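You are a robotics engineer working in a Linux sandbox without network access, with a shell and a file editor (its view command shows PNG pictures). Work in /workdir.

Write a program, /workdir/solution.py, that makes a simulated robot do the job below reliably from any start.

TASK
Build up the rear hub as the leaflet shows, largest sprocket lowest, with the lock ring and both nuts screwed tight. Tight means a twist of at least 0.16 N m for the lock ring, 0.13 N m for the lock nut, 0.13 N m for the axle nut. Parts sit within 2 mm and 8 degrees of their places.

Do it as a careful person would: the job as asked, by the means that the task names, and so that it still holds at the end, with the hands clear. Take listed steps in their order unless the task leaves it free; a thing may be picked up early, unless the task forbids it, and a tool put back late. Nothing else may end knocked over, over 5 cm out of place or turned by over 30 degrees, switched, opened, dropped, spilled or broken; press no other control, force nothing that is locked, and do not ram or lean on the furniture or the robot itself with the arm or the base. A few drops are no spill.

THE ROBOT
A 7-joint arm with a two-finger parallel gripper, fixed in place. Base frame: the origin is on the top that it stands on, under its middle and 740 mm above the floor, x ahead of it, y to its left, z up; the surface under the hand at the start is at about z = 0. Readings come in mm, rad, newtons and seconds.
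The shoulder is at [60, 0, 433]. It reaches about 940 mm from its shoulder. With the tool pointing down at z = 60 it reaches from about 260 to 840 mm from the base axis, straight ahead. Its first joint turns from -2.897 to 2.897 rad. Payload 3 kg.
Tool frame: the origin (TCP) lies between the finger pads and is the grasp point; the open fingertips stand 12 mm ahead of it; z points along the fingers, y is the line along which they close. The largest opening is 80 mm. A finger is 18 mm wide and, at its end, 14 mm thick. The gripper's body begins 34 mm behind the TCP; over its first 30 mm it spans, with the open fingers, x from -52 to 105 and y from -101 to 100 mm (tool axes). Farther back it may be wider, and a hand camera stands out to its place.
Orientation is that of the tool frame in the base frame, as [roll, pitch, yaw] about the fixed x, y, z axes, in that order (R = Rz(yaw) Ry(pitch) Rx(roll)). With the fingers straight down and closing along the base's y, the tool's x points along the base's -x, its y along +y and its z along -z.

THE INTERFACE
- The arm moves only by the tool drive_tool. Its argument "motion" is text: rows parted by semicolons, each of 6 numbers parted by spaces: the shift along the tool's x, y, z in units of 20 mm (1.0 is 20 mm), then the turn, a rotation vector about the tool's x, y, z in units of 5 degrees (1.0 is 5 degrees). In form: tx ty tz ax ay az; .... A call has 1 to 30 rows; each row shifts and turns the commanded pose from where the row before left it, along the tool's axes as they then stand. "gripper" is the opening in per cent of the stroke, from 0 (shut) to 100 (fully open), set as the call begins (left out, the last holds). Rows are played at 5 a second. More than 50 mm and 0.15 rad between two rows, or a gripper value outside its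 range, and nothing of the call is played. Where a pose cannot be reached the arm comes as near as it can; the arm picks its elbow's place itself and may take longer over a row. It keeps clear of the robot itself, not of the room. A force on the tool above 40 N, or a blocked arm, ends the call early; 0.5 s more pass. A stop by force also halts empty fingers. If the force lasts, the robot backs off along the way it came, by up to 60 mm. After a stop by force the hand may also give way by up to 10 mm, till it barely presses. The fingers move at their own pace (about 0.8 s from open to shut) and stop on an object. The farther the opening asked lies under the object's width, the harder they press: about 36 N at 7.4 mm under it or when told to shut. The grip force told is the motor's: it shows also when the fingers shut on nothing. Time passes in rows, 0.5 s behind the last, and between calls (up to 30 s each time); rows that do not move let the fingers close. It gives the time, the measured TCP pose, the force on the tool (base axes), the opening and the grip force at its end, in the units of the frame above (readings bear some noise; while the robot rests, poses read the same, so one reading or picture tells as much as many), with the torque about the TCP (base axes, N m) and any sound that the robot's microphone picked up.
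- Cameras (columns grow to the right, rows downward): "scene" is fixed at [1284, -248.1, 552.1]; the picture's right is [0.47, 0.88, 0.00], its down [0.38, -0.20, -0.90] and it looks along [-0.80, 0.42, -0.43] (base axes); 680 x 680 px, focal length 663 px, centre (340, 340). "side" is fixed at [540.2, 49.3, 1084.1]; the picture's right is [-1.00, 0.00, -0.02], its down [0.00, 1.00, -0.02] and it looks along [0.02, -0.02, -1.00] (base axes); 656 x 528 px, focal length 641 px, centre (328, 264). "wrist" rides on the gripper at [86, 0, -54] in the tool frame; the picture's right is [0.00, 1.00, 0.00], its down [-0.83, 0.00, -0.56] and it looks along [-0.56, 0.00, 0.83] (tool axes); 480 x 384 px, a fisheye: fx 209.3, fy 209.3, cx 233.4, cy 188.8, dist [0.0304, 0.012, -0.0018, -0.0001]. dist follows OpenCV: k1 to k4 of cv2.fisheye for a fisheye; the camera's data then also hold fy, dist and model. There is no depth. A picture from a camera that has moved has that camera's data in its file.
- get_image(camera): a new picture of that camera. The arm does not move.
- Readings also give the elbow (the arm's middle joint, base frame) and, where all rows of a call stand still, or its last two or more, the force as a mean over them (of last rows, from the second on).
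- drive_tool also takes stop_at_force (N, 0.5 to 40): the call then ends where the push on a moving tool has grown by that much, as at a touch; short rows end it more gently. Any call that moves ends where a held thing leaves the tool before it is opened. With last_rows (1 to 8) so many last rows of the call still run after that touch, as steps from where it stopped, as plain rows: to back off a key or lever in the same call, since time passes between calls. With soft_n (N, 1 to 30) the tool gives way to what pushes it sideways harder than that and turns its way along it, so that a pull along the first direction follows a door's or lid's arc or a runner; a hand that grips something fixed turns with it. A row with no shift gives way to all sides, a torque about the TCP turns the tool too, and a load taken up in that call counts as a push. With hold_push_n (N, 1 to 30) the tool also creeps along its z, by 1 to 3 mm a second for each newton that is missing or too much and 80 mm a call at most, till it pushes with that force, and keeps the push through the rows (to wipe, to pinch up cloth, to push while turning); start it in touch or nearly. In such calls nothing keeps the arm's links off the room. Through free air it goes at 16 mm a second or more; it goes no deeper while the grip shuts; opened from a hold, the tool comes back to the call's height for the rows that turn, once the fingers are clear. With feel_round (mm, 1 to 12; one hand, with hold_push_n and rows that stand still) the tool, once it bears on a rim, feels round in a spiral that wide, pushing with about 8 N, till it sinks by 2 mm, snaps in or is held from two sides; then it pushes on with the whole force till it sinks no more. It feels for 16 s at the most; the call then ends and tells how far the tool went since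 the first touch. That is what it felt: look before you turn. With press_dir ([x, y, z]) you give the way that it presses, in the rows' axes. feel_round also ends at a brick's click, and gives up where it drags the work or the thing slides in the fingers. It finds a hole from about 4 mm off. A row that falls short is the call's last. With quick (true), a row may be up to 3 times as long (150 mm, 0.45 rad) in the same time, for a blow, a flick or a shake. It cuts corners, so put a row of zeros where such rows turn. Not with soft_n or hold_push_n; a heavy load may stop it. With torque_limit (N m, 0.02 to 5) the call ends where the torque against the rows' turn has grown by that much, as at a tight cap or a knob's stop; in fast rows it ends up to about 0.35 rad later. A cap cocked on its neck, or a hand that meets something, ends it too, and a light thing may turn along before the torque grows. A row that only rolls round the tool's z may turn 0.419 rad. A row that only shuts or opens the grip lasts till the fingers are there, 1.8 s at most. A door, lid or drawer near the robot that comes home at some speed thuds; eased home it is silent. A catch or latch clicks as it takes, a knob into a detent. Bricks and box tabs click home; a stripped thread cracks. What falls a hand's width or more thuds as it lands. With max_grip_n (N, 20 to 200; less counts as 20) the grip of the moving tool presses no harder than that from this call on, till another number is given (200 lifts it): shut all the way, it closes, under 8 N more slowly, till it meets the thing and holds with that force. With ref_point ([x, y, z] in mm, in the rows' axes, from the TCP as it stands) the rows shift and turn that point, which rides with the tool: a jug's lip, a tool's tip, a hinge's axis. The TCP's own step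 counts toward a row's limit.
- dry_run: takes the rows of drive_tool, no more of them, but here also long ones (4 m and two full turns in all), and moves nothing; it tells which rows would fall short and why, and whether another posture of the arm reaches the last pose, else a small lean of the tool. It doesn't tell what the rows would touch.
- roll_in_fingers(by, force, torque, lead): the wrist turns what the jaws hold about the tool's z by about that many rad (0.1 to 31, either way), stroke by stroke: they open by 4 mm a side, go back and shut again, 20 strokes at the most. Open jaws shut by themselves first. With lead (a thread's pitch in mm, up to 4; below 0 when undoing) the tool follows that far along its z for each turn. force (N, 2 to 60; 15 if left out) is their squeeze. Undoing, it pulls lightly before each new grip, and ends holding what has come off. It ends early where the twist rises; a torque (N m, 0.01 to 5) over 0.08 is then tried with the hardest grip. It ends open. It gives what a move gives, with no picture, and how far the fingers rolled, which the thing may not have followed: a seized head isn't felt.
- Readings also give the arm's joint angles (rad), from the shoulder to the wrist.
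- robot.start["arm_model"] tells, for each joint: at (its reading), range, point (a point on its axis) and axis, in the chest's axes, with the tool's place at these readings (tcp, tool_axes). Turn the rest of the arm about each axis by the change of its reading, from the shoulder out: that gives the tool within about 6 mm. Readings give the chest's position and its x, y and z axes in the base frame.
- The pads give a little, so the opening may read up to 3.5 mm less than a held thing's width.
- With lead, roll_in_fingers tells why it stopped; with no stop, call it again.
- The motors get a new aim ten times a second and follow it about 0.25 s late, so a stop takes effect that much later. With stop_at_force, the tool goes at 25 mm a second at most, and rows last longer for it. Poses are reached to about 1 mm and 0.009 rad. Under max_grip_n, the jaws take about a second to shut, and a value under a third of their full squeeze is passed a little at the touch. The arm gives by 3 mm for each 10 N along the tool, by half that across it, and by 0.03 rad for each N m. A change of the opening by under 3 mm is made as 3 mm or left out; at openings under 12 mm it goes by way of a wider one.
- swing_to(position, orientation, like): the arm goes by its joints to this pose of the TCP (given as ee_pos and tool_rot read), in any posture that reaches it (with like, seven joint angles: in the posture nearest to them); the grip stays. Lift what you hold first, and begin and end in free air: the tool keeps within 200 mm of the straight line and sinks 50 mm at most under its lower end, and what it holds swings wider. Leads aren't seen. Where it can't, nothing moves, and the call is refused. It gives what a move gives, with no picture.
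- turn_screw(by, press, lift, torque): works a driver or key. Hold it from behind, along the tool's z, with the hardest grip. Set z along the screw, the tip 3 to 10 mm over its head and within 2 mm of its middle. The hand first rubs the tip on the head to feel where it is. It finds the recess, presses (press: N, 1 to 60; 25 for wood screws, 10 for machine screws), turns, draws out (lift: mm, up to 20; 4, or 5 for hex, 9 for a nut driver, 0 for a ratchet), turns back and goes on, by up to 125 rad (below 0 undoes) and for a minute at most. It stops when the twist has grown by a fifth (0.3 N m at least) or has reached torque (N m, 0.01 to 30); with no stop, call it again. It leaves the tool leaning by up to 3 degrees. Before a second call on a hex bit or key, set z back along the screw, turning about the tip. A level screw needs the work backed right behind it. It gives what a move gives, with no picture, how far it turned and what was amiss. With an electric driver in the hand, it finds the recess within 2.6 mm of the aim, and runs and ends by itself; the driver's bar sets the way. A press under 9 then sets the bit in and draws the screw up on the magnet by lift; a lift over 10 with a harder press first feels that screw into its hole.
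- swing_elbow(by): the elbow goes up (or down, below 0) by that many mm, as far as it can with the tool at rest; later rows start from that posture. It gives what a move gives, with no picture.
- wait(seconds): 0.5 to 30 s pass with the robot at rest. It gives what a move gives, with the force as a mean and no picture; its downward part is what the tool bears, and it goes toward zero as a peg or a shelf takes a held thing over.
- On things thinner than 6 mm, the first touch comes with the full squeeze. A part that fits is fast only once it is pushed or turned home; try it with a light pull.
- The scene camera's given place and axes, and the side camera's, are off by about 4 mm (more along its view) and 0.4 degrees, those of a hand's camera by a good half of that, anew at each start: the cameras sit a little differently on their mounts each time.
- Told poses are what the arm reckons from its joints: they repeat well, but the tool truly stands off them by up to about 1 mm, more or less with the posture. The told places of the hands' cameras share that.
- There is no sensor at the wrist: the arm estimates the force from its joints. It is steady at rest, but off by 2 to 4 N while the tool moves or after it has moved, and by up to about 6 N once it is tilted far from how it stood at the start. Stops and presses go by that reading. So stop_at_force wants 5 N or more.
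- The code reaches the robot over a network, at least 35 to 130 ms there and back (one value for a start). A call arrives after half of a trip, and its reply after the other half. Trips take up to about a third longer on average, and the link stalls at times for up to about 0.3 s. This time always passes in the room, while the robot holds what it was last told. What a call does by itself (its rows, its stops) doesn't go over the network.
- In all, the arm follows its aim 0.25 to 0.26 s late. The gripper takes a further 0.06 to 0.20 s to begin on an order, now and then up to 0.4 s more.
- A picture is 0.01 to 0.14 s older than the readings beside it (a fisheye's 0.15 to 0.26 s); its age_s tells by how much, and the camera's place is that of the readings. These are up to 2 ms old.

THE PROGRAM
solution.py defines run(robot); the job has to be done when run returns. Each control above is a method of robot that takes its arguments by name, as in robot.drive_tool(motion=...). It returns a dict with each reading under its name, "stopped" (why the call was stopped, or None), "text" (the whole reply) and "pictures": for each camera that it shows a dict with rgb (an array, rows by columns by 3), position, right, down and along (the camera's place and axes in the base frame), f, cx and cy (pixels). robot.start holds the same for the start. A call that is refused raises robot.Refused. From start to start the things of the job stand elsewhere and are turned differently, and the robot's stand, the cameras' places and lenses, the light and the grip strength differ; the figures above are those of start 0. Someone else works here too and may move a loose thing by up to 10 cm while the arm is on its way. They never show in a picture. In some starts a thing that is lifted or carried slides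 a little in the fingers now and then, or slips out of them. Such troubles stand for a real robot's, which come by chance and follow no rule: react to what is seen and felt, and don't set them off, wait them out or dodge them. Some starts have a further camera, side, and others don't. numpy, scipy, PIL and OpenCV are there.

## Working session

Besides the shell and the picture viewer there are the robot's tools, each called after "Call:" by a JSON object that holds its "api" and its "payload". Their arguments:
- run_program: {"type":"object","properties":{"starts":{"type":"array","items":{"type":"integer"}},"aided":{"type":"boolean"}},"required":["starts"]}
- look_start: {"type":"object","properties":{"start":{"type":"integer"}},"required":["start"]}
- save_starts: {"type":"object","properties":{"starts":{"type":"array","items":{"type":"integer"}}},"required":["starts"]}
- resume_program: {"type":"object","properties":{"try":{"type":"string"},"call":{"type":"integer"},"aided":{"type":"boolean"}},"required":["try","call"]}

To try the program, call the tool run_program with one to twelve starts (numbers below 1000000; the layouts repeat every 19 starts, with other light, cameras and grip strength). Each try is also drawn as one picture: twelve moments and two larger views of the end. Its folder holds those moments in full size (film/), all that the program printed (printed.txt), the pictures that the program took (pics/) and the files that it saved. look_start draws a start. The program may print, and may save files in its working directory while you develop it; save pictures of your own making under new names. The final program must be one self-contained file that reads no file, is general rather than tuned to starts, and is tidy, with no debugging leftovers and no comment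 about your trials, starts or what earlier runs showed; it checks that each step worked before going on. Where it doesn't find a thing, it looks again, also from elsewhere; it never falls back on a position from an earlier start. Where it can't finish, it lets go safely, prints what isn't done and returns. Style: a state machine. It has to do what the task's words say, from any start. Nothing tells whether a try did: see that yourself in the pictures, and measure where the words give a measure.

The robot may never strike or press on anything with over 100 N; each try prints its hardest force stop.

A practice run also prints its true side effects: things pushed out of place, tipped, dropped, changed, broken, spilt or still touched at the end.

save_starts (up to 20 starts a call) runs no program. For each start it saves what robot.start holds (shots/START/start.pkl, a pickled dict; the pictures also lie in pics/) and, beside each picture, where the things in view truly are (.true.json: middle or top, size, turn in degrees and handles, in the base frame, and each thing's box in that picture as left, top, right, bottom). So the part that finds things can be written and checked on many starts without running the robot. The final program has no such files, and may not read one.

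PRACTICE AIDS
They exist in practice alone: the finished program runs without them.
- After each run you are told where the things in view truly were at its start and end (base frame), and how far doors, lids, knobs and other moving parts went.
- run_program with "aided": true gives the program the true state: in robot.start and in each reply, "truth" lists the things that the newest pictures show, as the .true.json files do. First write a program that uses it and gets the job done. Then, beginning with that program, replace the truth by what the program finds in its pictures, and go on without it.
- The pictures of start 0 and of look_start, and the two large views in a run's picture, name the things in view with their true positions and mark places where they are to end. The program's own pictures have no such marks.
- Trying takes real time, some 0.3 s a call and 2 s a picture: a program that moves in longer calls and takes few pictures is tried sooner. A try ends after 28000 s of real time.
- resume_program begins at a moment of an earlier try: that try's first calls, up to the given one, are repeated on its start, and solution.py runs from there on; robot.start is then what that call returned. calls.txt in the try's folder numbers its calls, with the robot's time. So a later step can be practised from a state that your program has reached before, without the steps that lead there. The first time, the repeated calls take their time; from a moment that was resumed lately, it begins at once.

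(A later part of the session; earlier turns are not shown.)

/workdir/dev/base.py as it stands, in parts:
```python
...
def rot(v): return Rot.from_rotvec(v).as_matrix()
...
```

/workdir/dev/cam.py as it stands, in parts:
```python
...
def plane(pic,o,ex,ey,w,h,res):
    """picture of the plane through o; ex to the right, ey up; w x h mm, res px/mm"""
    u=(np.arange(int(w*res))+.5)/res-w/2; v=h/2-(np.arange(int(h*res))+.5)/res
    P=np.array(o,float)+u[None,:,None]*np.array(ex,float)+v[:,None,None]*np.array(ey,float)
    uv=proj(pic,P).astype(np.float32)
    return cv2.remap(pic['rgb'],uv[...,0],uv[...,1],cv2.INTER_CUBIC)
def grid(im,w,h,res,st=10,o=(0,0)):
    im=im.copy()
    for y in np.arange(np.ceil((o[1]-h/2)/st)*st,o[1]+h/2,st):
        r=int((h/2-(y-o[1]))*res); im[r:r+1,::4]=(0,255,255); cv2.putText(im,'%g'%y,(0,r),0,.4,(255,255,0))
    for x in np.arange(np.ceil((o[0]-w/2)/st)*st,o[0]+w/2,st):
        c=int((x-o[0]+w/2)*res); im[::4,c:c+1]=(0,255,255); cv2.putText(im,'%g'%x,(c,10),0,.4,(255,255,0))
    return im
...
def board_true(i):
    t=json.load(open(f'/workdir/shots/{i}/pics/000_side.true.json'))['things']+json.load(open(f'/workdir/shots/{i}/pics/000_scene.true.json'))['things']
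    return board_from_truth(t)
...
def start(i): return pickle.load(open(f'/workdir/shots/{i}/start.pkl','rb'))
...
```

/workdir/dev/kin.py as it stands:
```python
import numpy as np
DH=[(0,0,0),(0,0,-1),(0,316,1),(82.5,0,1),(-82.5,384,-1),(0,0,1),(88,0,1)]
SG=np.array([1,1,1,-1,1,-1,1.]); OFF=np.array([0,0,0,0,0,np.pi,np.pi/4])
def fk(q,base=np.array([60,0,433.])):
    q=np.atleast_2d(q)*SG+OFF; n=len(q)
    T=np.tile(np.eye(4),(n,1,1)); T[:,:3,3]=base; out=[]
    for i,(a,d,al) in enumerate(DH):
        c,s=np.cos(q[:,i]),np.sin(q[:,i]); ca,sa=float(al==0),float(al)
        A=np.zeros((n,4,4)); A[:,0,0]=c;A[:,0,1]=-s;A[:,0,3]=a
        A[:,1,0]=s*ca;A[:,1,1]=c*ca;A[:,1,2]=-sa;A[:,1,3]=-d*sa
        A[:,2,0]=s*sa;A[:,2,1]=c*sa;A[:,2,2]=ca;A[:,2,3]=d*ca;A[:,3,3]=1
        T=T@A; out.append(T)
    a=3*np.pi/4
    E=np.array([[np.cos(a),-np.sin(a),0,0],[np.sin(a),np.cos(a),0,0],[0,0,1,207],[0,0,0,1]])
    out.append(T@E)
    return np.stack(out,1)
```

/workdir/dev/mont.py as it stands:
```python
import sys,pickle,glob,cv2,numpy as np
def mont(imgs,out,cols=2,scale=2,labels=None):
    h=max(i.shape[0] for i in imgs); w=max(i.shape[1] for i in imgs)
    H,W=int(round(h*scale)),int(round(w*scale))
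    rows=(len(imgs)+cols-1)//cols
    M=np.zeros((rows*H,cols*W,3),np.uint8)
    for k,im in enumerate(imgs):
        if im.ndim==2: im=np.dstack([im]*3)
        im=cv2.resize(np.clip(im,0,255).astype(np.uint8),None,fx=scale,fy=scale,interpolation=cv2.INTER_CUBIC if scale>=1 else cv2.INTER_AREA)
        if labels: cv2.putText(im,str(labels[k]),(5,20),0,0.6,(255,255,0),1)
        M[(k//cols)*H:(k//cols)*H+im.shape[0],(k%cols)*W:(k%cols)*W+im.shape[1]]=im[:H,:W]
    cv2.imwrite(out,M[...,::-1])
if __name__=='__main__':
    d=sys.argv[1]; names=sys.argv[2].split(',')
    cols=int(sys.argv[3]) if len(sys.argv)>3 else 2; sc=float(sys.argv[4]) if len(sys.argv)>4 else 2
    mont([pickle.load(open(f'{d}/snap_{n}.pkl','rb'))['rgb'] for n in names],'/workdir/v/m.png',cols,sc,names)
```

View /workdir/v/m.png

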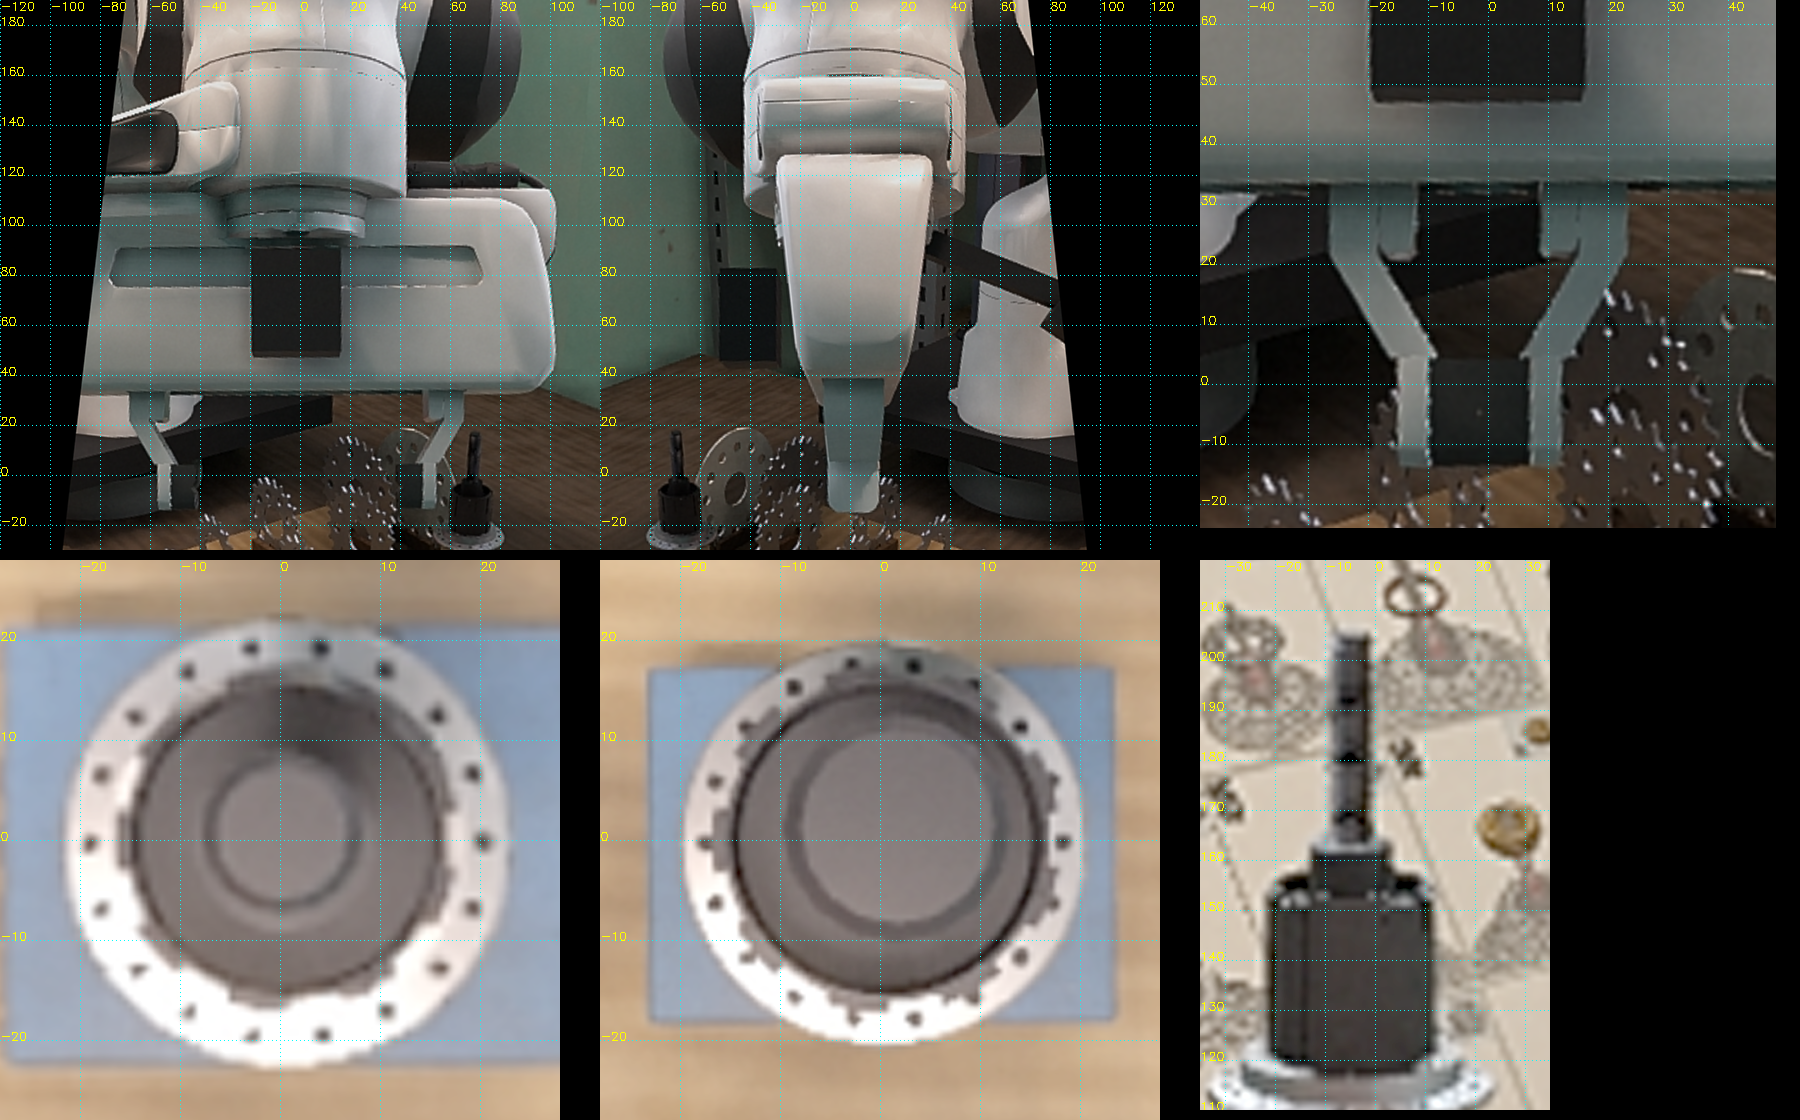

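View /workdir/v/m1.png

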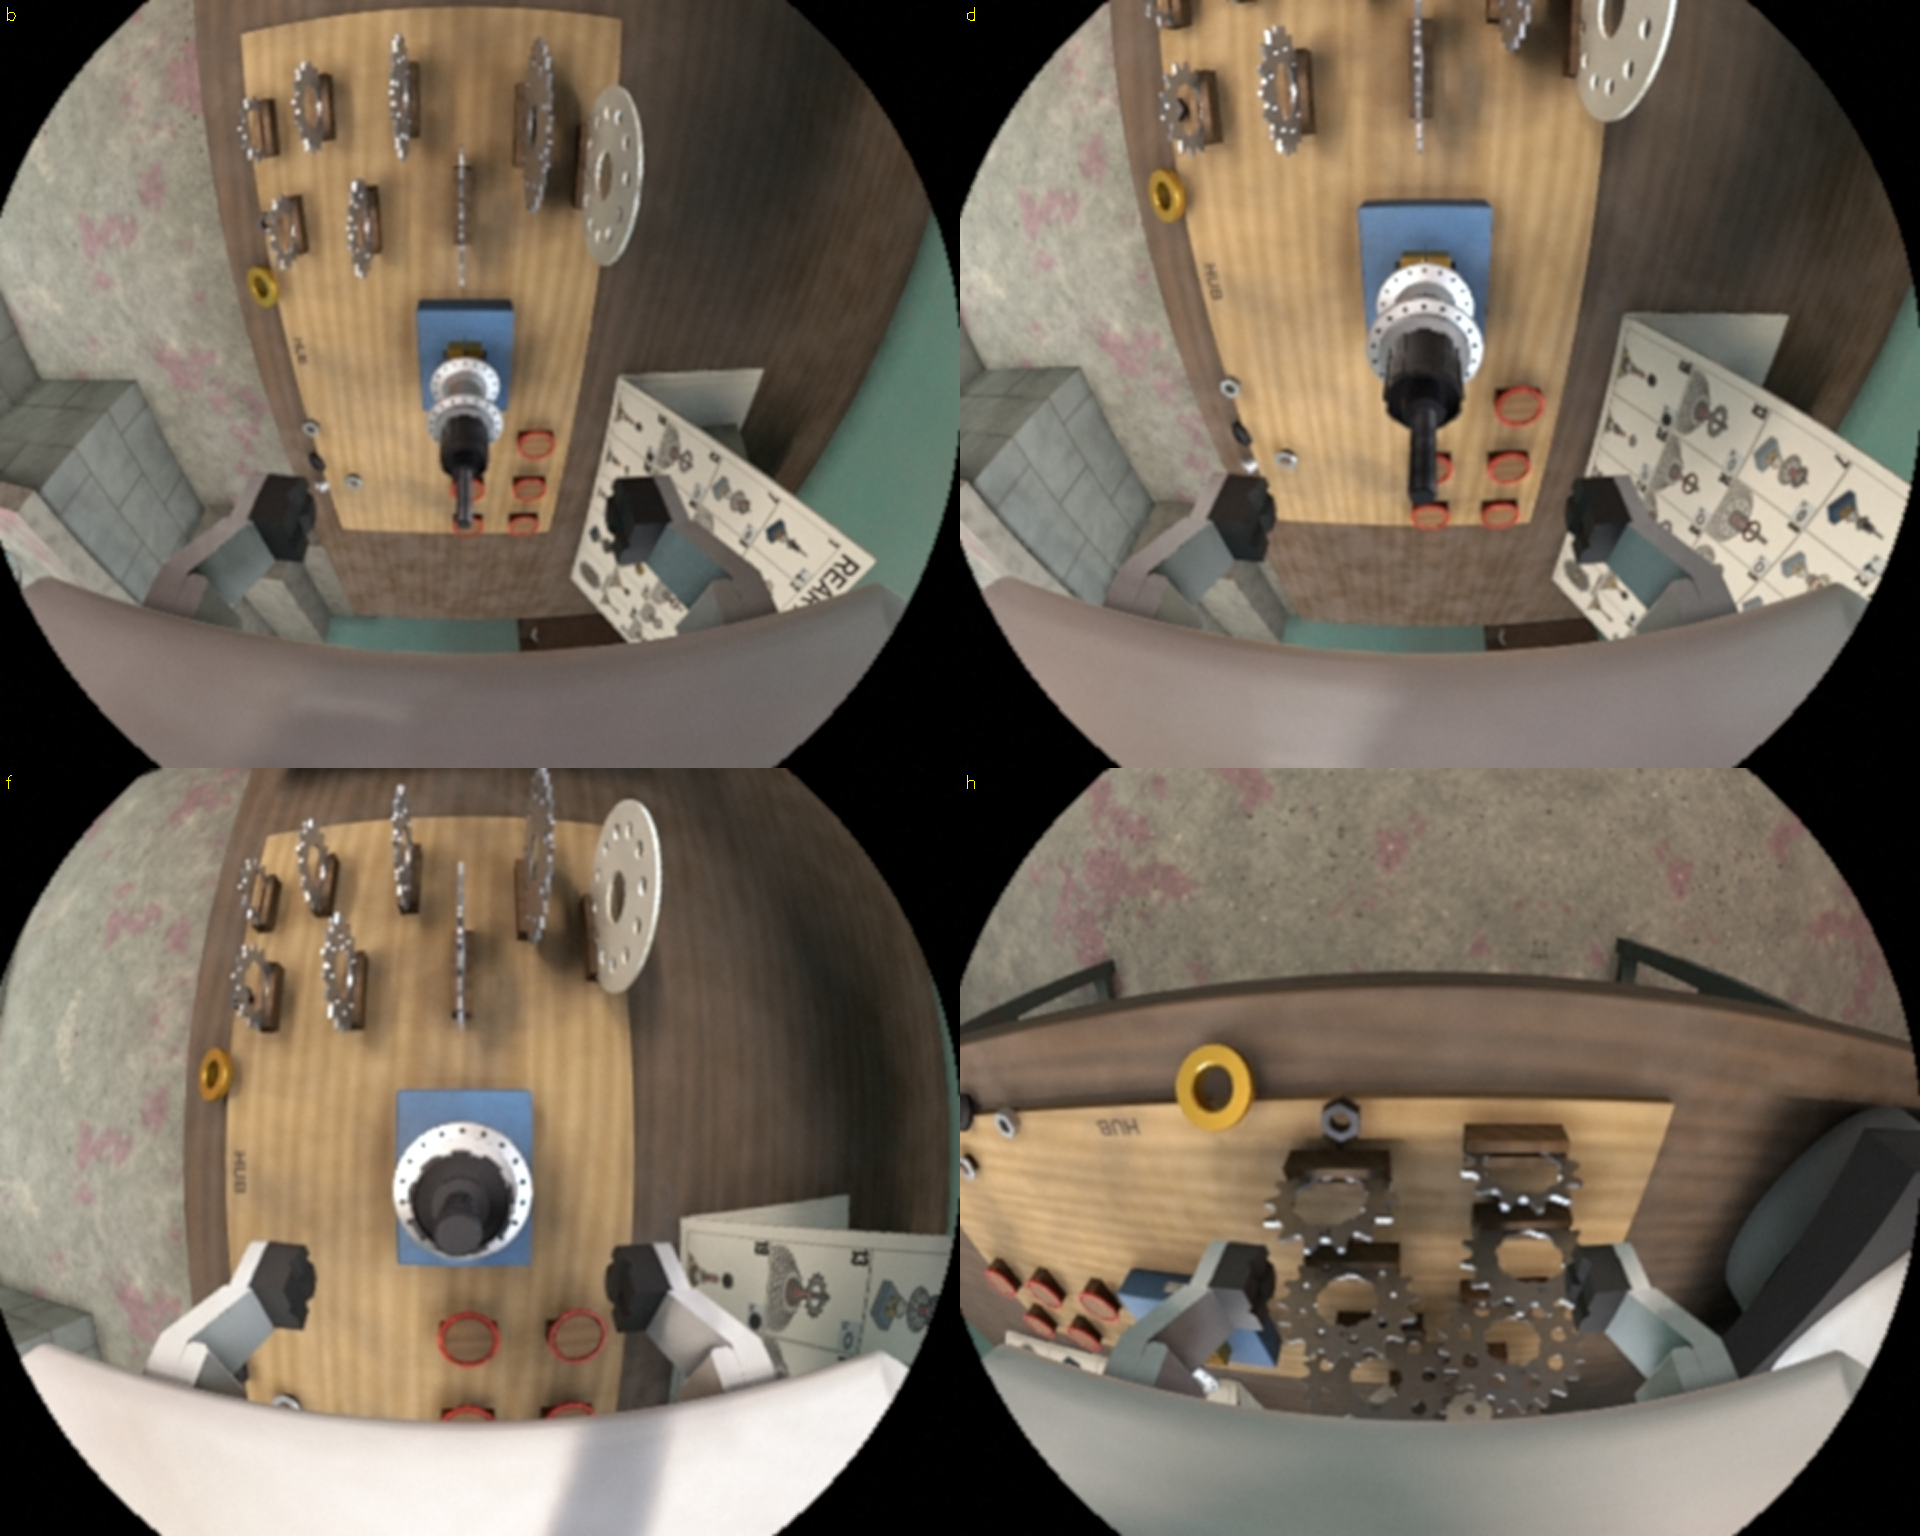

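```bash
cd /workdir; rm v/m.png v/m1.png; python3 -c "
import sys; sys.path.insert(0,'dev')
from mont import *; from cam import *
S=0;N=0;S2=0;N2=0
for i in IDS:
    o,R=board_true(i); p=start(i)['pictures']['side']
    if i<19: print(i,o.round(1),np.degrees(np.arctan2(R[1,0],R[0,0])).round(), (R.T@(np.array([60,0,0])-o)).round())
    a=plane(p,o+R@[20,-20,9],R[:,0],R[:,1],700,400,2).astype(np.float32); S=S+a; N=N+(a.sum(-1,keepdims=True)>0)
    a=plane(p,o+R@[0,100,0],R[:,0],R[:,1],1400,800,.8).astype(np.float32); S2=S2+a; N2=N2+(a.sum(-1,keepdims=True)>0)
cv2.imwrite('v/m.png',grid((S/np.maximum(N,1)).astype(np.uint8),700,400,2,20,(20,-20))[...,::-1])
cv2.imwrite('v/m1.png',grid((S2/np.maximum(N2,1)).astype(np.uint8),1400,800,.8,50,(0,100))[...,::-1])
"
```

```text
0 [520.  75.   0.] 0.0 [-460.  -75.    0.]
1 [520.  75.   0.] 0.0 [-460.  -75.    0.]
2 [520.  75.   0.] 0.0 [-460.  -75.    0.]
3 [520.  75.   0.] 0.0 [-460.  -75.    0.]
4 [ 321.8 -427.9    0. ] 135.0 [ 488. -117.    0.]
5 [ 286.6 -463.     0. ] 135.0 [ 488. -167.    0.]
6 [ 480. -125.    0.] -180.0 [ 420. -125.    0.]
7 [ 321.9 -427.5    0. ] 135.0 [ 488. -117.    0.]
8 [ 357.1 -392.4    0. ] 135.0 [488. -67.   0.]
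9 [520.  75.   0.] 0.0 [-460.  -75.    0.]
10 [463.4 286.2   0. ] -135.0 [488. -83.   0.]
11 [463.4 286.2   0. ] -135.0 [488. -83.   0.]
12 [530. -25.   0.] -180.0 [470. -25.   0.]
13 [ 286.6 -463.     0. ] 135.0 [ 488. -167.    0.]
14 [520.  75.   0.] 0.0 [-460.  -75.    0.]
15 [520.  75.   0.] 0.0 [-460.  -75.    0.]
16 [ 286.3 -463.2    0. ] 135.0 [ 488. -168.    0.]
17 [125. 520.   0.] 90.0 [-520.   65.    0.]
18 [520.  75.   0.] 0.0 [-460.  -75.    0.]
```

View /workdir/v/m.png

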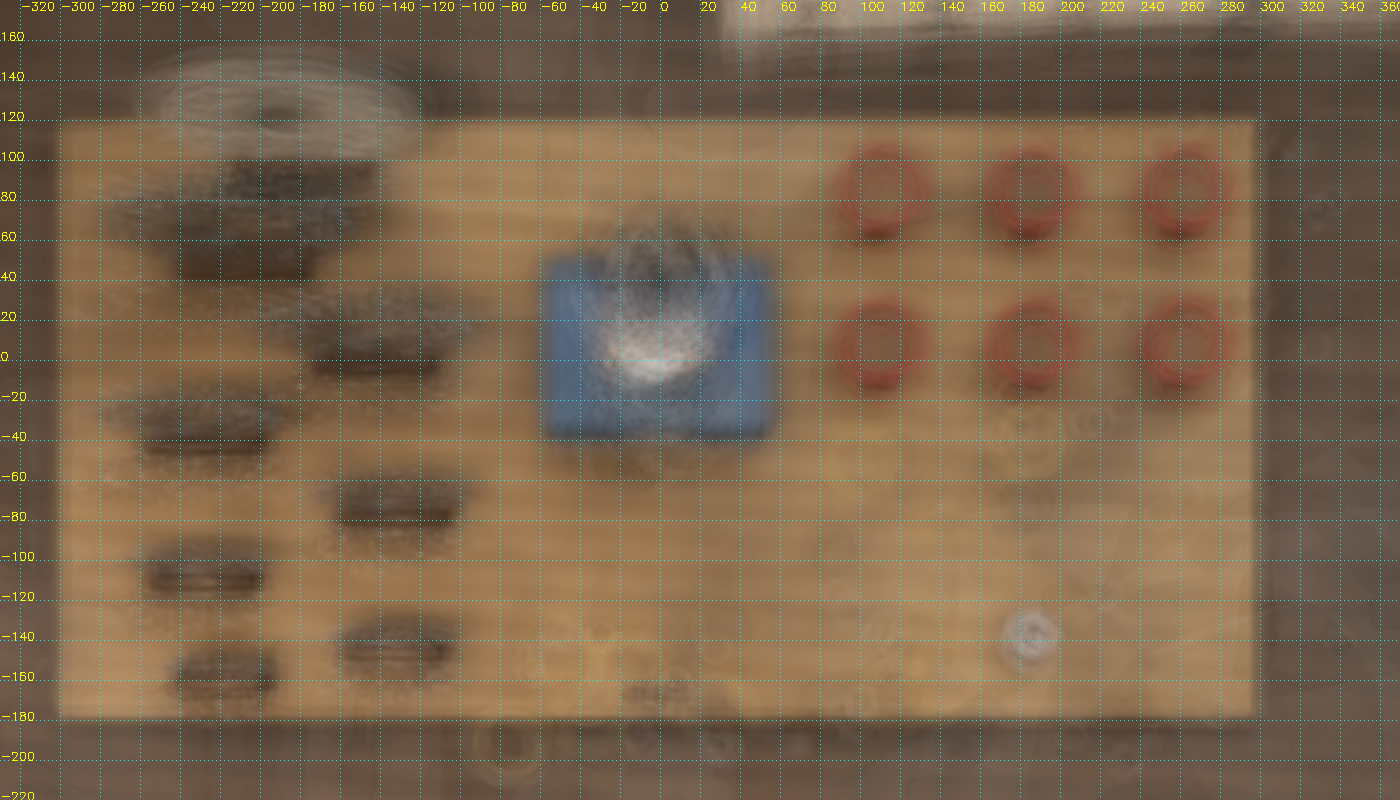

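View /workdir/v/m1.png

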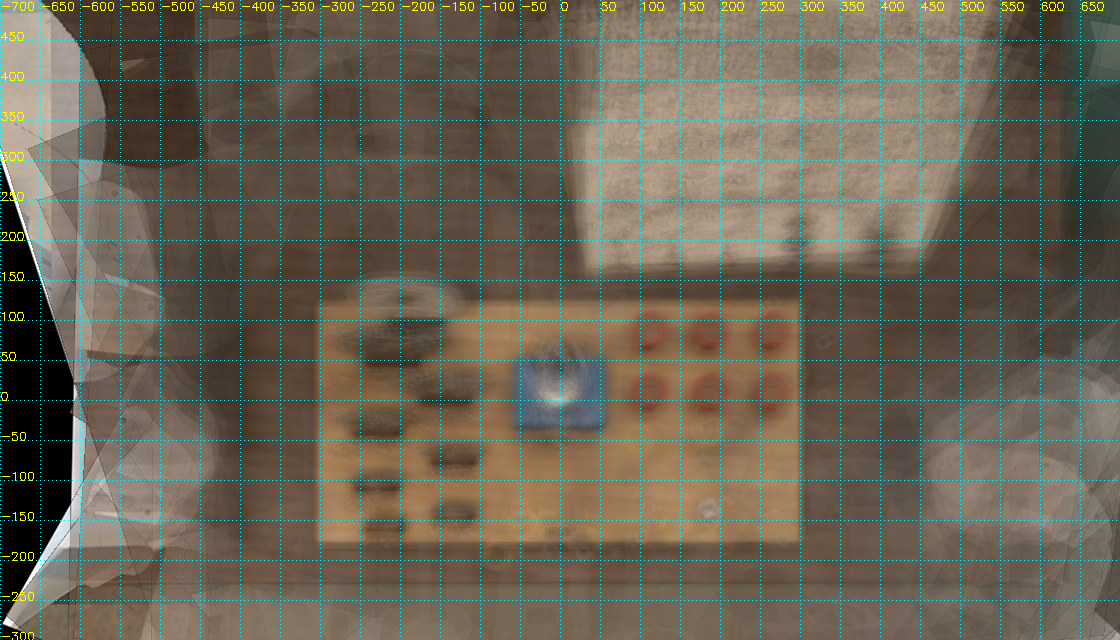

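```bash
cd /workdir; python3 -c "
import sys; sys.path.insert(0,'dev')
from mont import *; from cam import *
def ray(p,u,v): return p['along']+p['right']*(u-p['cx'])/p['f']+p['down']*(v-p['cy'])/p['f']
def hit(p,u,v,ax,val):
    d=ray(p,u,v); return (p['position']+d*(val-p['position'][ax])/d[ax]-[520,75,0]).round()
s=start(0)['pictures']
print('leaf bl',hit(s['scene'],401,414,2,0),'br',hit(s['scene'],633,597,2,0),'tl',hit(s['scene'],491,236,0,551))
print('plate',hit(s['side'],598,155,2,100)+[520,75,0],hit(s['side'],598,380,2,100)+[520,75,0], hit(s['side'],590,155,0,185))
print('plate scene',hit(s['scene'],75,280,2,100)+[520,75,0],hit(s['scene'],283,258,2,100)+[520,75,0],hit(s['scene'],283,292,0,185))
print('blue',hit(s['scene'],120+660/4,270+672/4,0,575),hit(s['scene'],120+660/4,270+730/4,0,575))
print('slot',hit(s['scene'],120+228/4,270+560/4,1,-76),hit(s['scene'],120+228/4,270+595/4,1,-76))
print('washer',hit(s['scene'],120+525/4,270+1043/4,1,-65))
print('wall', hit(s['scene'],395,255,2,0), hit(s['scene'],440,280,2,0))
"

```

```text
leaf bl [ 27. 173.   0.] br [451. 194.   0.] tl [ 31. 314. 268.]
plate [ 146. -132.  100.] [148. 211. 100.] [-335. -194.  169.]
plate scene [ -27. -139.  100.] [ 38. 271. 100.] [-335.  132.   85.]
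blue [ 55. -35.  37.] [ 55. -36.  14.]
slot [ -64. -151.   50.] [ -72. -151.   31.]
washer [ 200. -140.   32.]
wall [-643.  581.    0.] [-434.  576.    0.]
```

```bash
cd /workdir; cat > dev/t1.py <<'EOF'
import sys,glob,pickle; sys.path.insert(0,'dev')
from kin import *; from base import *
def jac(F):
    z=F[:7,:3,2]; o=F[:7,:3,3]; p=F[7,:3,3]
    return np.vstack([np.cross(z,p-o).T/1000,z.T])
def track(q,p,R,n=40):
    T=fk(q)[0,-1]; p0=T[:3,3]; R0=T[:3,:3]; rv=Rot.from_matrix(R0.T@R).as_rotvec()
    for i in list(range(1,n+1))+[n,n]:
        F=fk(q)[0]; e=np.r_[(p0+(p-p0)*i/n-F[7,:3,3])/1000, Rot.from_matrix(R0@rot(rv*i/n)@F[7,:3,:3].T).as_rotvec()]
        q=q+np.linalg.pinv(jac(F))@e
    return q
for r,names in (('003_start0','a b c d'),('003_start0','g h i j k l m'),('004_start14','top0 top1 top2'),('004_start14','v240 v215 v200'),('004_start14','s1 s2 s3')):
    S=[pickle.load(open(f'runs/{r}/snap_{n}.pkl','rb')) for n in names.split()]
    for a,b in zip(S,S[1:]):
        print(a['q'],b['q'],track(a['q'],b['p'],b['R'])-b['q'])
EOF
python3 dev/t1.py
```

```text
[ 0.61 -0.4  -0.36  2.61 -0.17  0.92  0.38] [ 0.55 -0.41 -0.38  2.85 -0.24  0.68  0.38] [ -74.1   -41.7  -334.86  130.21   95.39  -34.14  226.2 ]
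[ 0.55 -0.41 -0.38  2.85 -0.24  0.68  0.38] [ 0.62  0.01 -0.45  2.57  0.01  0.58  0.17] [-812.53  175.54 -970.62  613.44  232.77 -261.19   51.8 ]
[ 0.62  0.01 -0.45  2.57  0.01  0.58  0.17] [ 0.62  0.06 -0.44  2.59  0.05  0.49  0.14] [-136.25  143.57 -157.3  -289.31  146.76  -99.63  144.05]
[ 0.48 -0.21 -0.86  3.02 -0.55  0.29 -1.4 ] [ 0.11  0.32 -0.2   2.81  1.19  0.07 -2.84] [-47.85 -29.86  22.28 -30.21  -8.45  -8.55  27.18]
[ 0.11  0.32 -0.2   2.81  1.19  0.07 -2.84] [ 0.23  0.49 -0.33  2.56  0.93  0.18 -2.54] [ 34.56  38.08  12.67 -63.88  21.11  46.18  14.88]
[ 0.23  0.49 -0.33  2.56  0.93  0.18 -2.54] [ 0.31  0.8  -0.45  2.02  0.73  0.49 -2.26] [-151.11  -28.63  -57.46   66.01   -6.52   36.23   40.47]
[ 0.31  0.8  -0.45  2.02  0.73  0.49 -2.26] [ 0.27  1.   -0.46  1.68  0.69  0.63 -2.15] [  9.41   6.54  70.44  20.22 -46.21  63.96  40.21]
[ 0.27  1.   -0.46  1.68  0.69  0.63 -2.15] [ 0.34  0.9  -0.48  1.75  0.65  0.65 -2.09] [ 89.33  17.79 -55.94 -35.59  16.97  51.79   8.54]
[ 0.34  0.9  -0.48  1.75  0.65  0.65 -2.09] [ 0.52  0.9  -0.48  1.76  0.63  0.65 -1.88] [  29.03   57.15  -26.73  -44.67   45.61    3.5  -107.6 ]
[ 0.46  0.28 -0.04  2.35 -0.69  0.89 -0.61] [ 0.45  0.38 -0.05  2.33 -0.72  0.82 -0.56] [  15.02   77.23  228.38   -3.49 -168.36   39.99 -165.4 ]
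[ 0.45  0.38 -0.05  2.33 -0.72  0.82 -0.56] [ 0.5   0.46 -0.1   2.31 -0.76  0.81 -0.51] [-57.55  42.83  64.87   9.25  34.34 -26.62  46.88]
[ 0.26  0.06 -0.09  2.58  0.02  0.51 -1.41] [ 0.26  0.13 -0.09  2.58  0.02  0.43 -1.41] [ 52.51 -44.88  20.77 -14.29  13.61   7.78 -13.32]
[ 0.26  0.13 -0.09  2.58  0.02  0.43 -1.41] [ 0.25  0.17 -0.07  2.57  0.04  0.4  -1.44] [  40.32 -101.05    1.68 -132.07  -15.89   98.01   18.55]
[ 0.11  0.12 -0.06  2.53  0.9   0.67 -2.28] [ 0.04  0.21 -0.1   2.5   0.9   0.69 -2.41] [-11.79  10.99 -71.08 -14.66 -18.39  15.22 -76.65]
[ 0.04  0.21 -0.1   2.5   0.9   0.69 -2.41] [ 0.08  0.32 -0.12  2.46  1.01  0.65 -2.52] [-6.62 -7.1  -0.1  49.72 20.11  1.59 55.11]
```

```bash
cd /workdir; sed -i 's/z=F\[:7,:3,2\];/z=F[:7,:3,2]*SG[:,None];/' dev/t1.py; python3 dev/t1.py
```

```text
[ 0.61 -0.4  -0.36  2.61 -0.17  0.92  0.38] [ 0.55 -0.41 -0.38  2.85 -0.24  0.68  0.38] [ 0.01 -0.   -0.01  0.   -0.01  0.    0.01]
[ 0.55 -0.41 -0.38  2.85 -0.24  0.68  0.38] [ 0.62  0.01 -0.45  2.57  0.01  0.58  0.17] [ 0.01  0.   -0.01 -0.    0.    0.   -0.  ]
[ 0.62  0.01 -0.45  2.57  0.01  0.58  0.17] [ 0.62  0.06 -0.44  2.59  0.05  0.49  0.14] [ 0.  0. -0.  0. -0. -0.  0.]
[ 0.48 -0.21 -0.86  3.02 -0.55  0.29 -1.4 ] [ 0.11  0.32 -0.2   2.81  1.19  0.07 -2.84] [ 0.1   0.01 -0.09 -0.01  0.05  0.03 -0.03]
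[ 0.11  0.32 -0.2   2.81  1.19  0.07 -2.84] [ 0.23  0.49 -0.33  2.56  0.93  0.18 -2.54] [ 0.03  0.01 -0.02 -0.    0.02  0.01 -0.01]
[ 0.23  0.49 -0.33  2.56  0.93  0.18 -2.54] [ 0.31  0.8  -0.45  2.02  0.73  0.49 -2.26] [-0.01 -0.    0.01  0.   -0.01 -0.    0.01]
[ 0.31  0.8  -0.45  2.02  0.73  0.49 -2.26] [ 0.27  1.   -0.46  1.68  0.69  0.63 -2.15] [-0.   -0.    0.    0.   -0.01 -0.    0.  ]
[ 0.27  1.   -0.46  1.68  0.69  0.63 -2.15] [ 0.34  0.9  -0.48  1.75  0.65  0.65 -2.09] [ 0.01  0.   -0.01 -0.    0.01  0.   -0.01]
[ 0.34  0.9  -0.48  1.75  0.65  0.65 -2.09] [ 0.52  0.9  -0.48  1.76  0.63  0.65 -1.88] [ 0.01  0.   -0.01 -0.    0.01  0.   -0.  ]
[ 0.46  0.28 -0.04  2.35 -0.69  0.89 -0.61] [ 0.45  0.38 -0.05  2.33 -0.72  0.82 -0.56] [ 0. -0. -0.  0. -0. -0.  0.]
[ 0.45  0.38 -0.05  2.33 -0.72  0.82 -0.56] [ 0.5   0.46 -0.1   2.31 -0.76  0.81 -0.51] [-0.03 -0.    0.03 -0.   -0.01  0.01  0.01]
[ 0.26  0.06 -0.09  2.58  0.02  0.51 -1.41] [ 0.26  0.13 -0.09  2.58  0.02  0.43 -1.41] [ 0. -0. -0.  0.  0.  0. -0.]
[ 0.26  0.13 -0.09  2.58  0.02  0.43 -1.41] [ 0.25  0.17 -0.07  2.57  0.04  0.4  -1.44] [ 0. -0. -0.  0.  0.  0. -0.]
[ 0.11  0.12 -0.06  2.53  0.9   0.67 -2.28] [ 0.04  0.21 -0.1   2.5   0.9   0.69 -2.41] [ 0. -0. -0.  0.  0. -0. -0.]
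[ 0.04  0.21 -0.1   2.5   0.9   0.69 -2.41] [ 0.08  0.32 -0.12  2.46  1.01  0.65 -2.52] [-0.05 -0.    0.05  0.   -0.02 -0.01  0.01]
```

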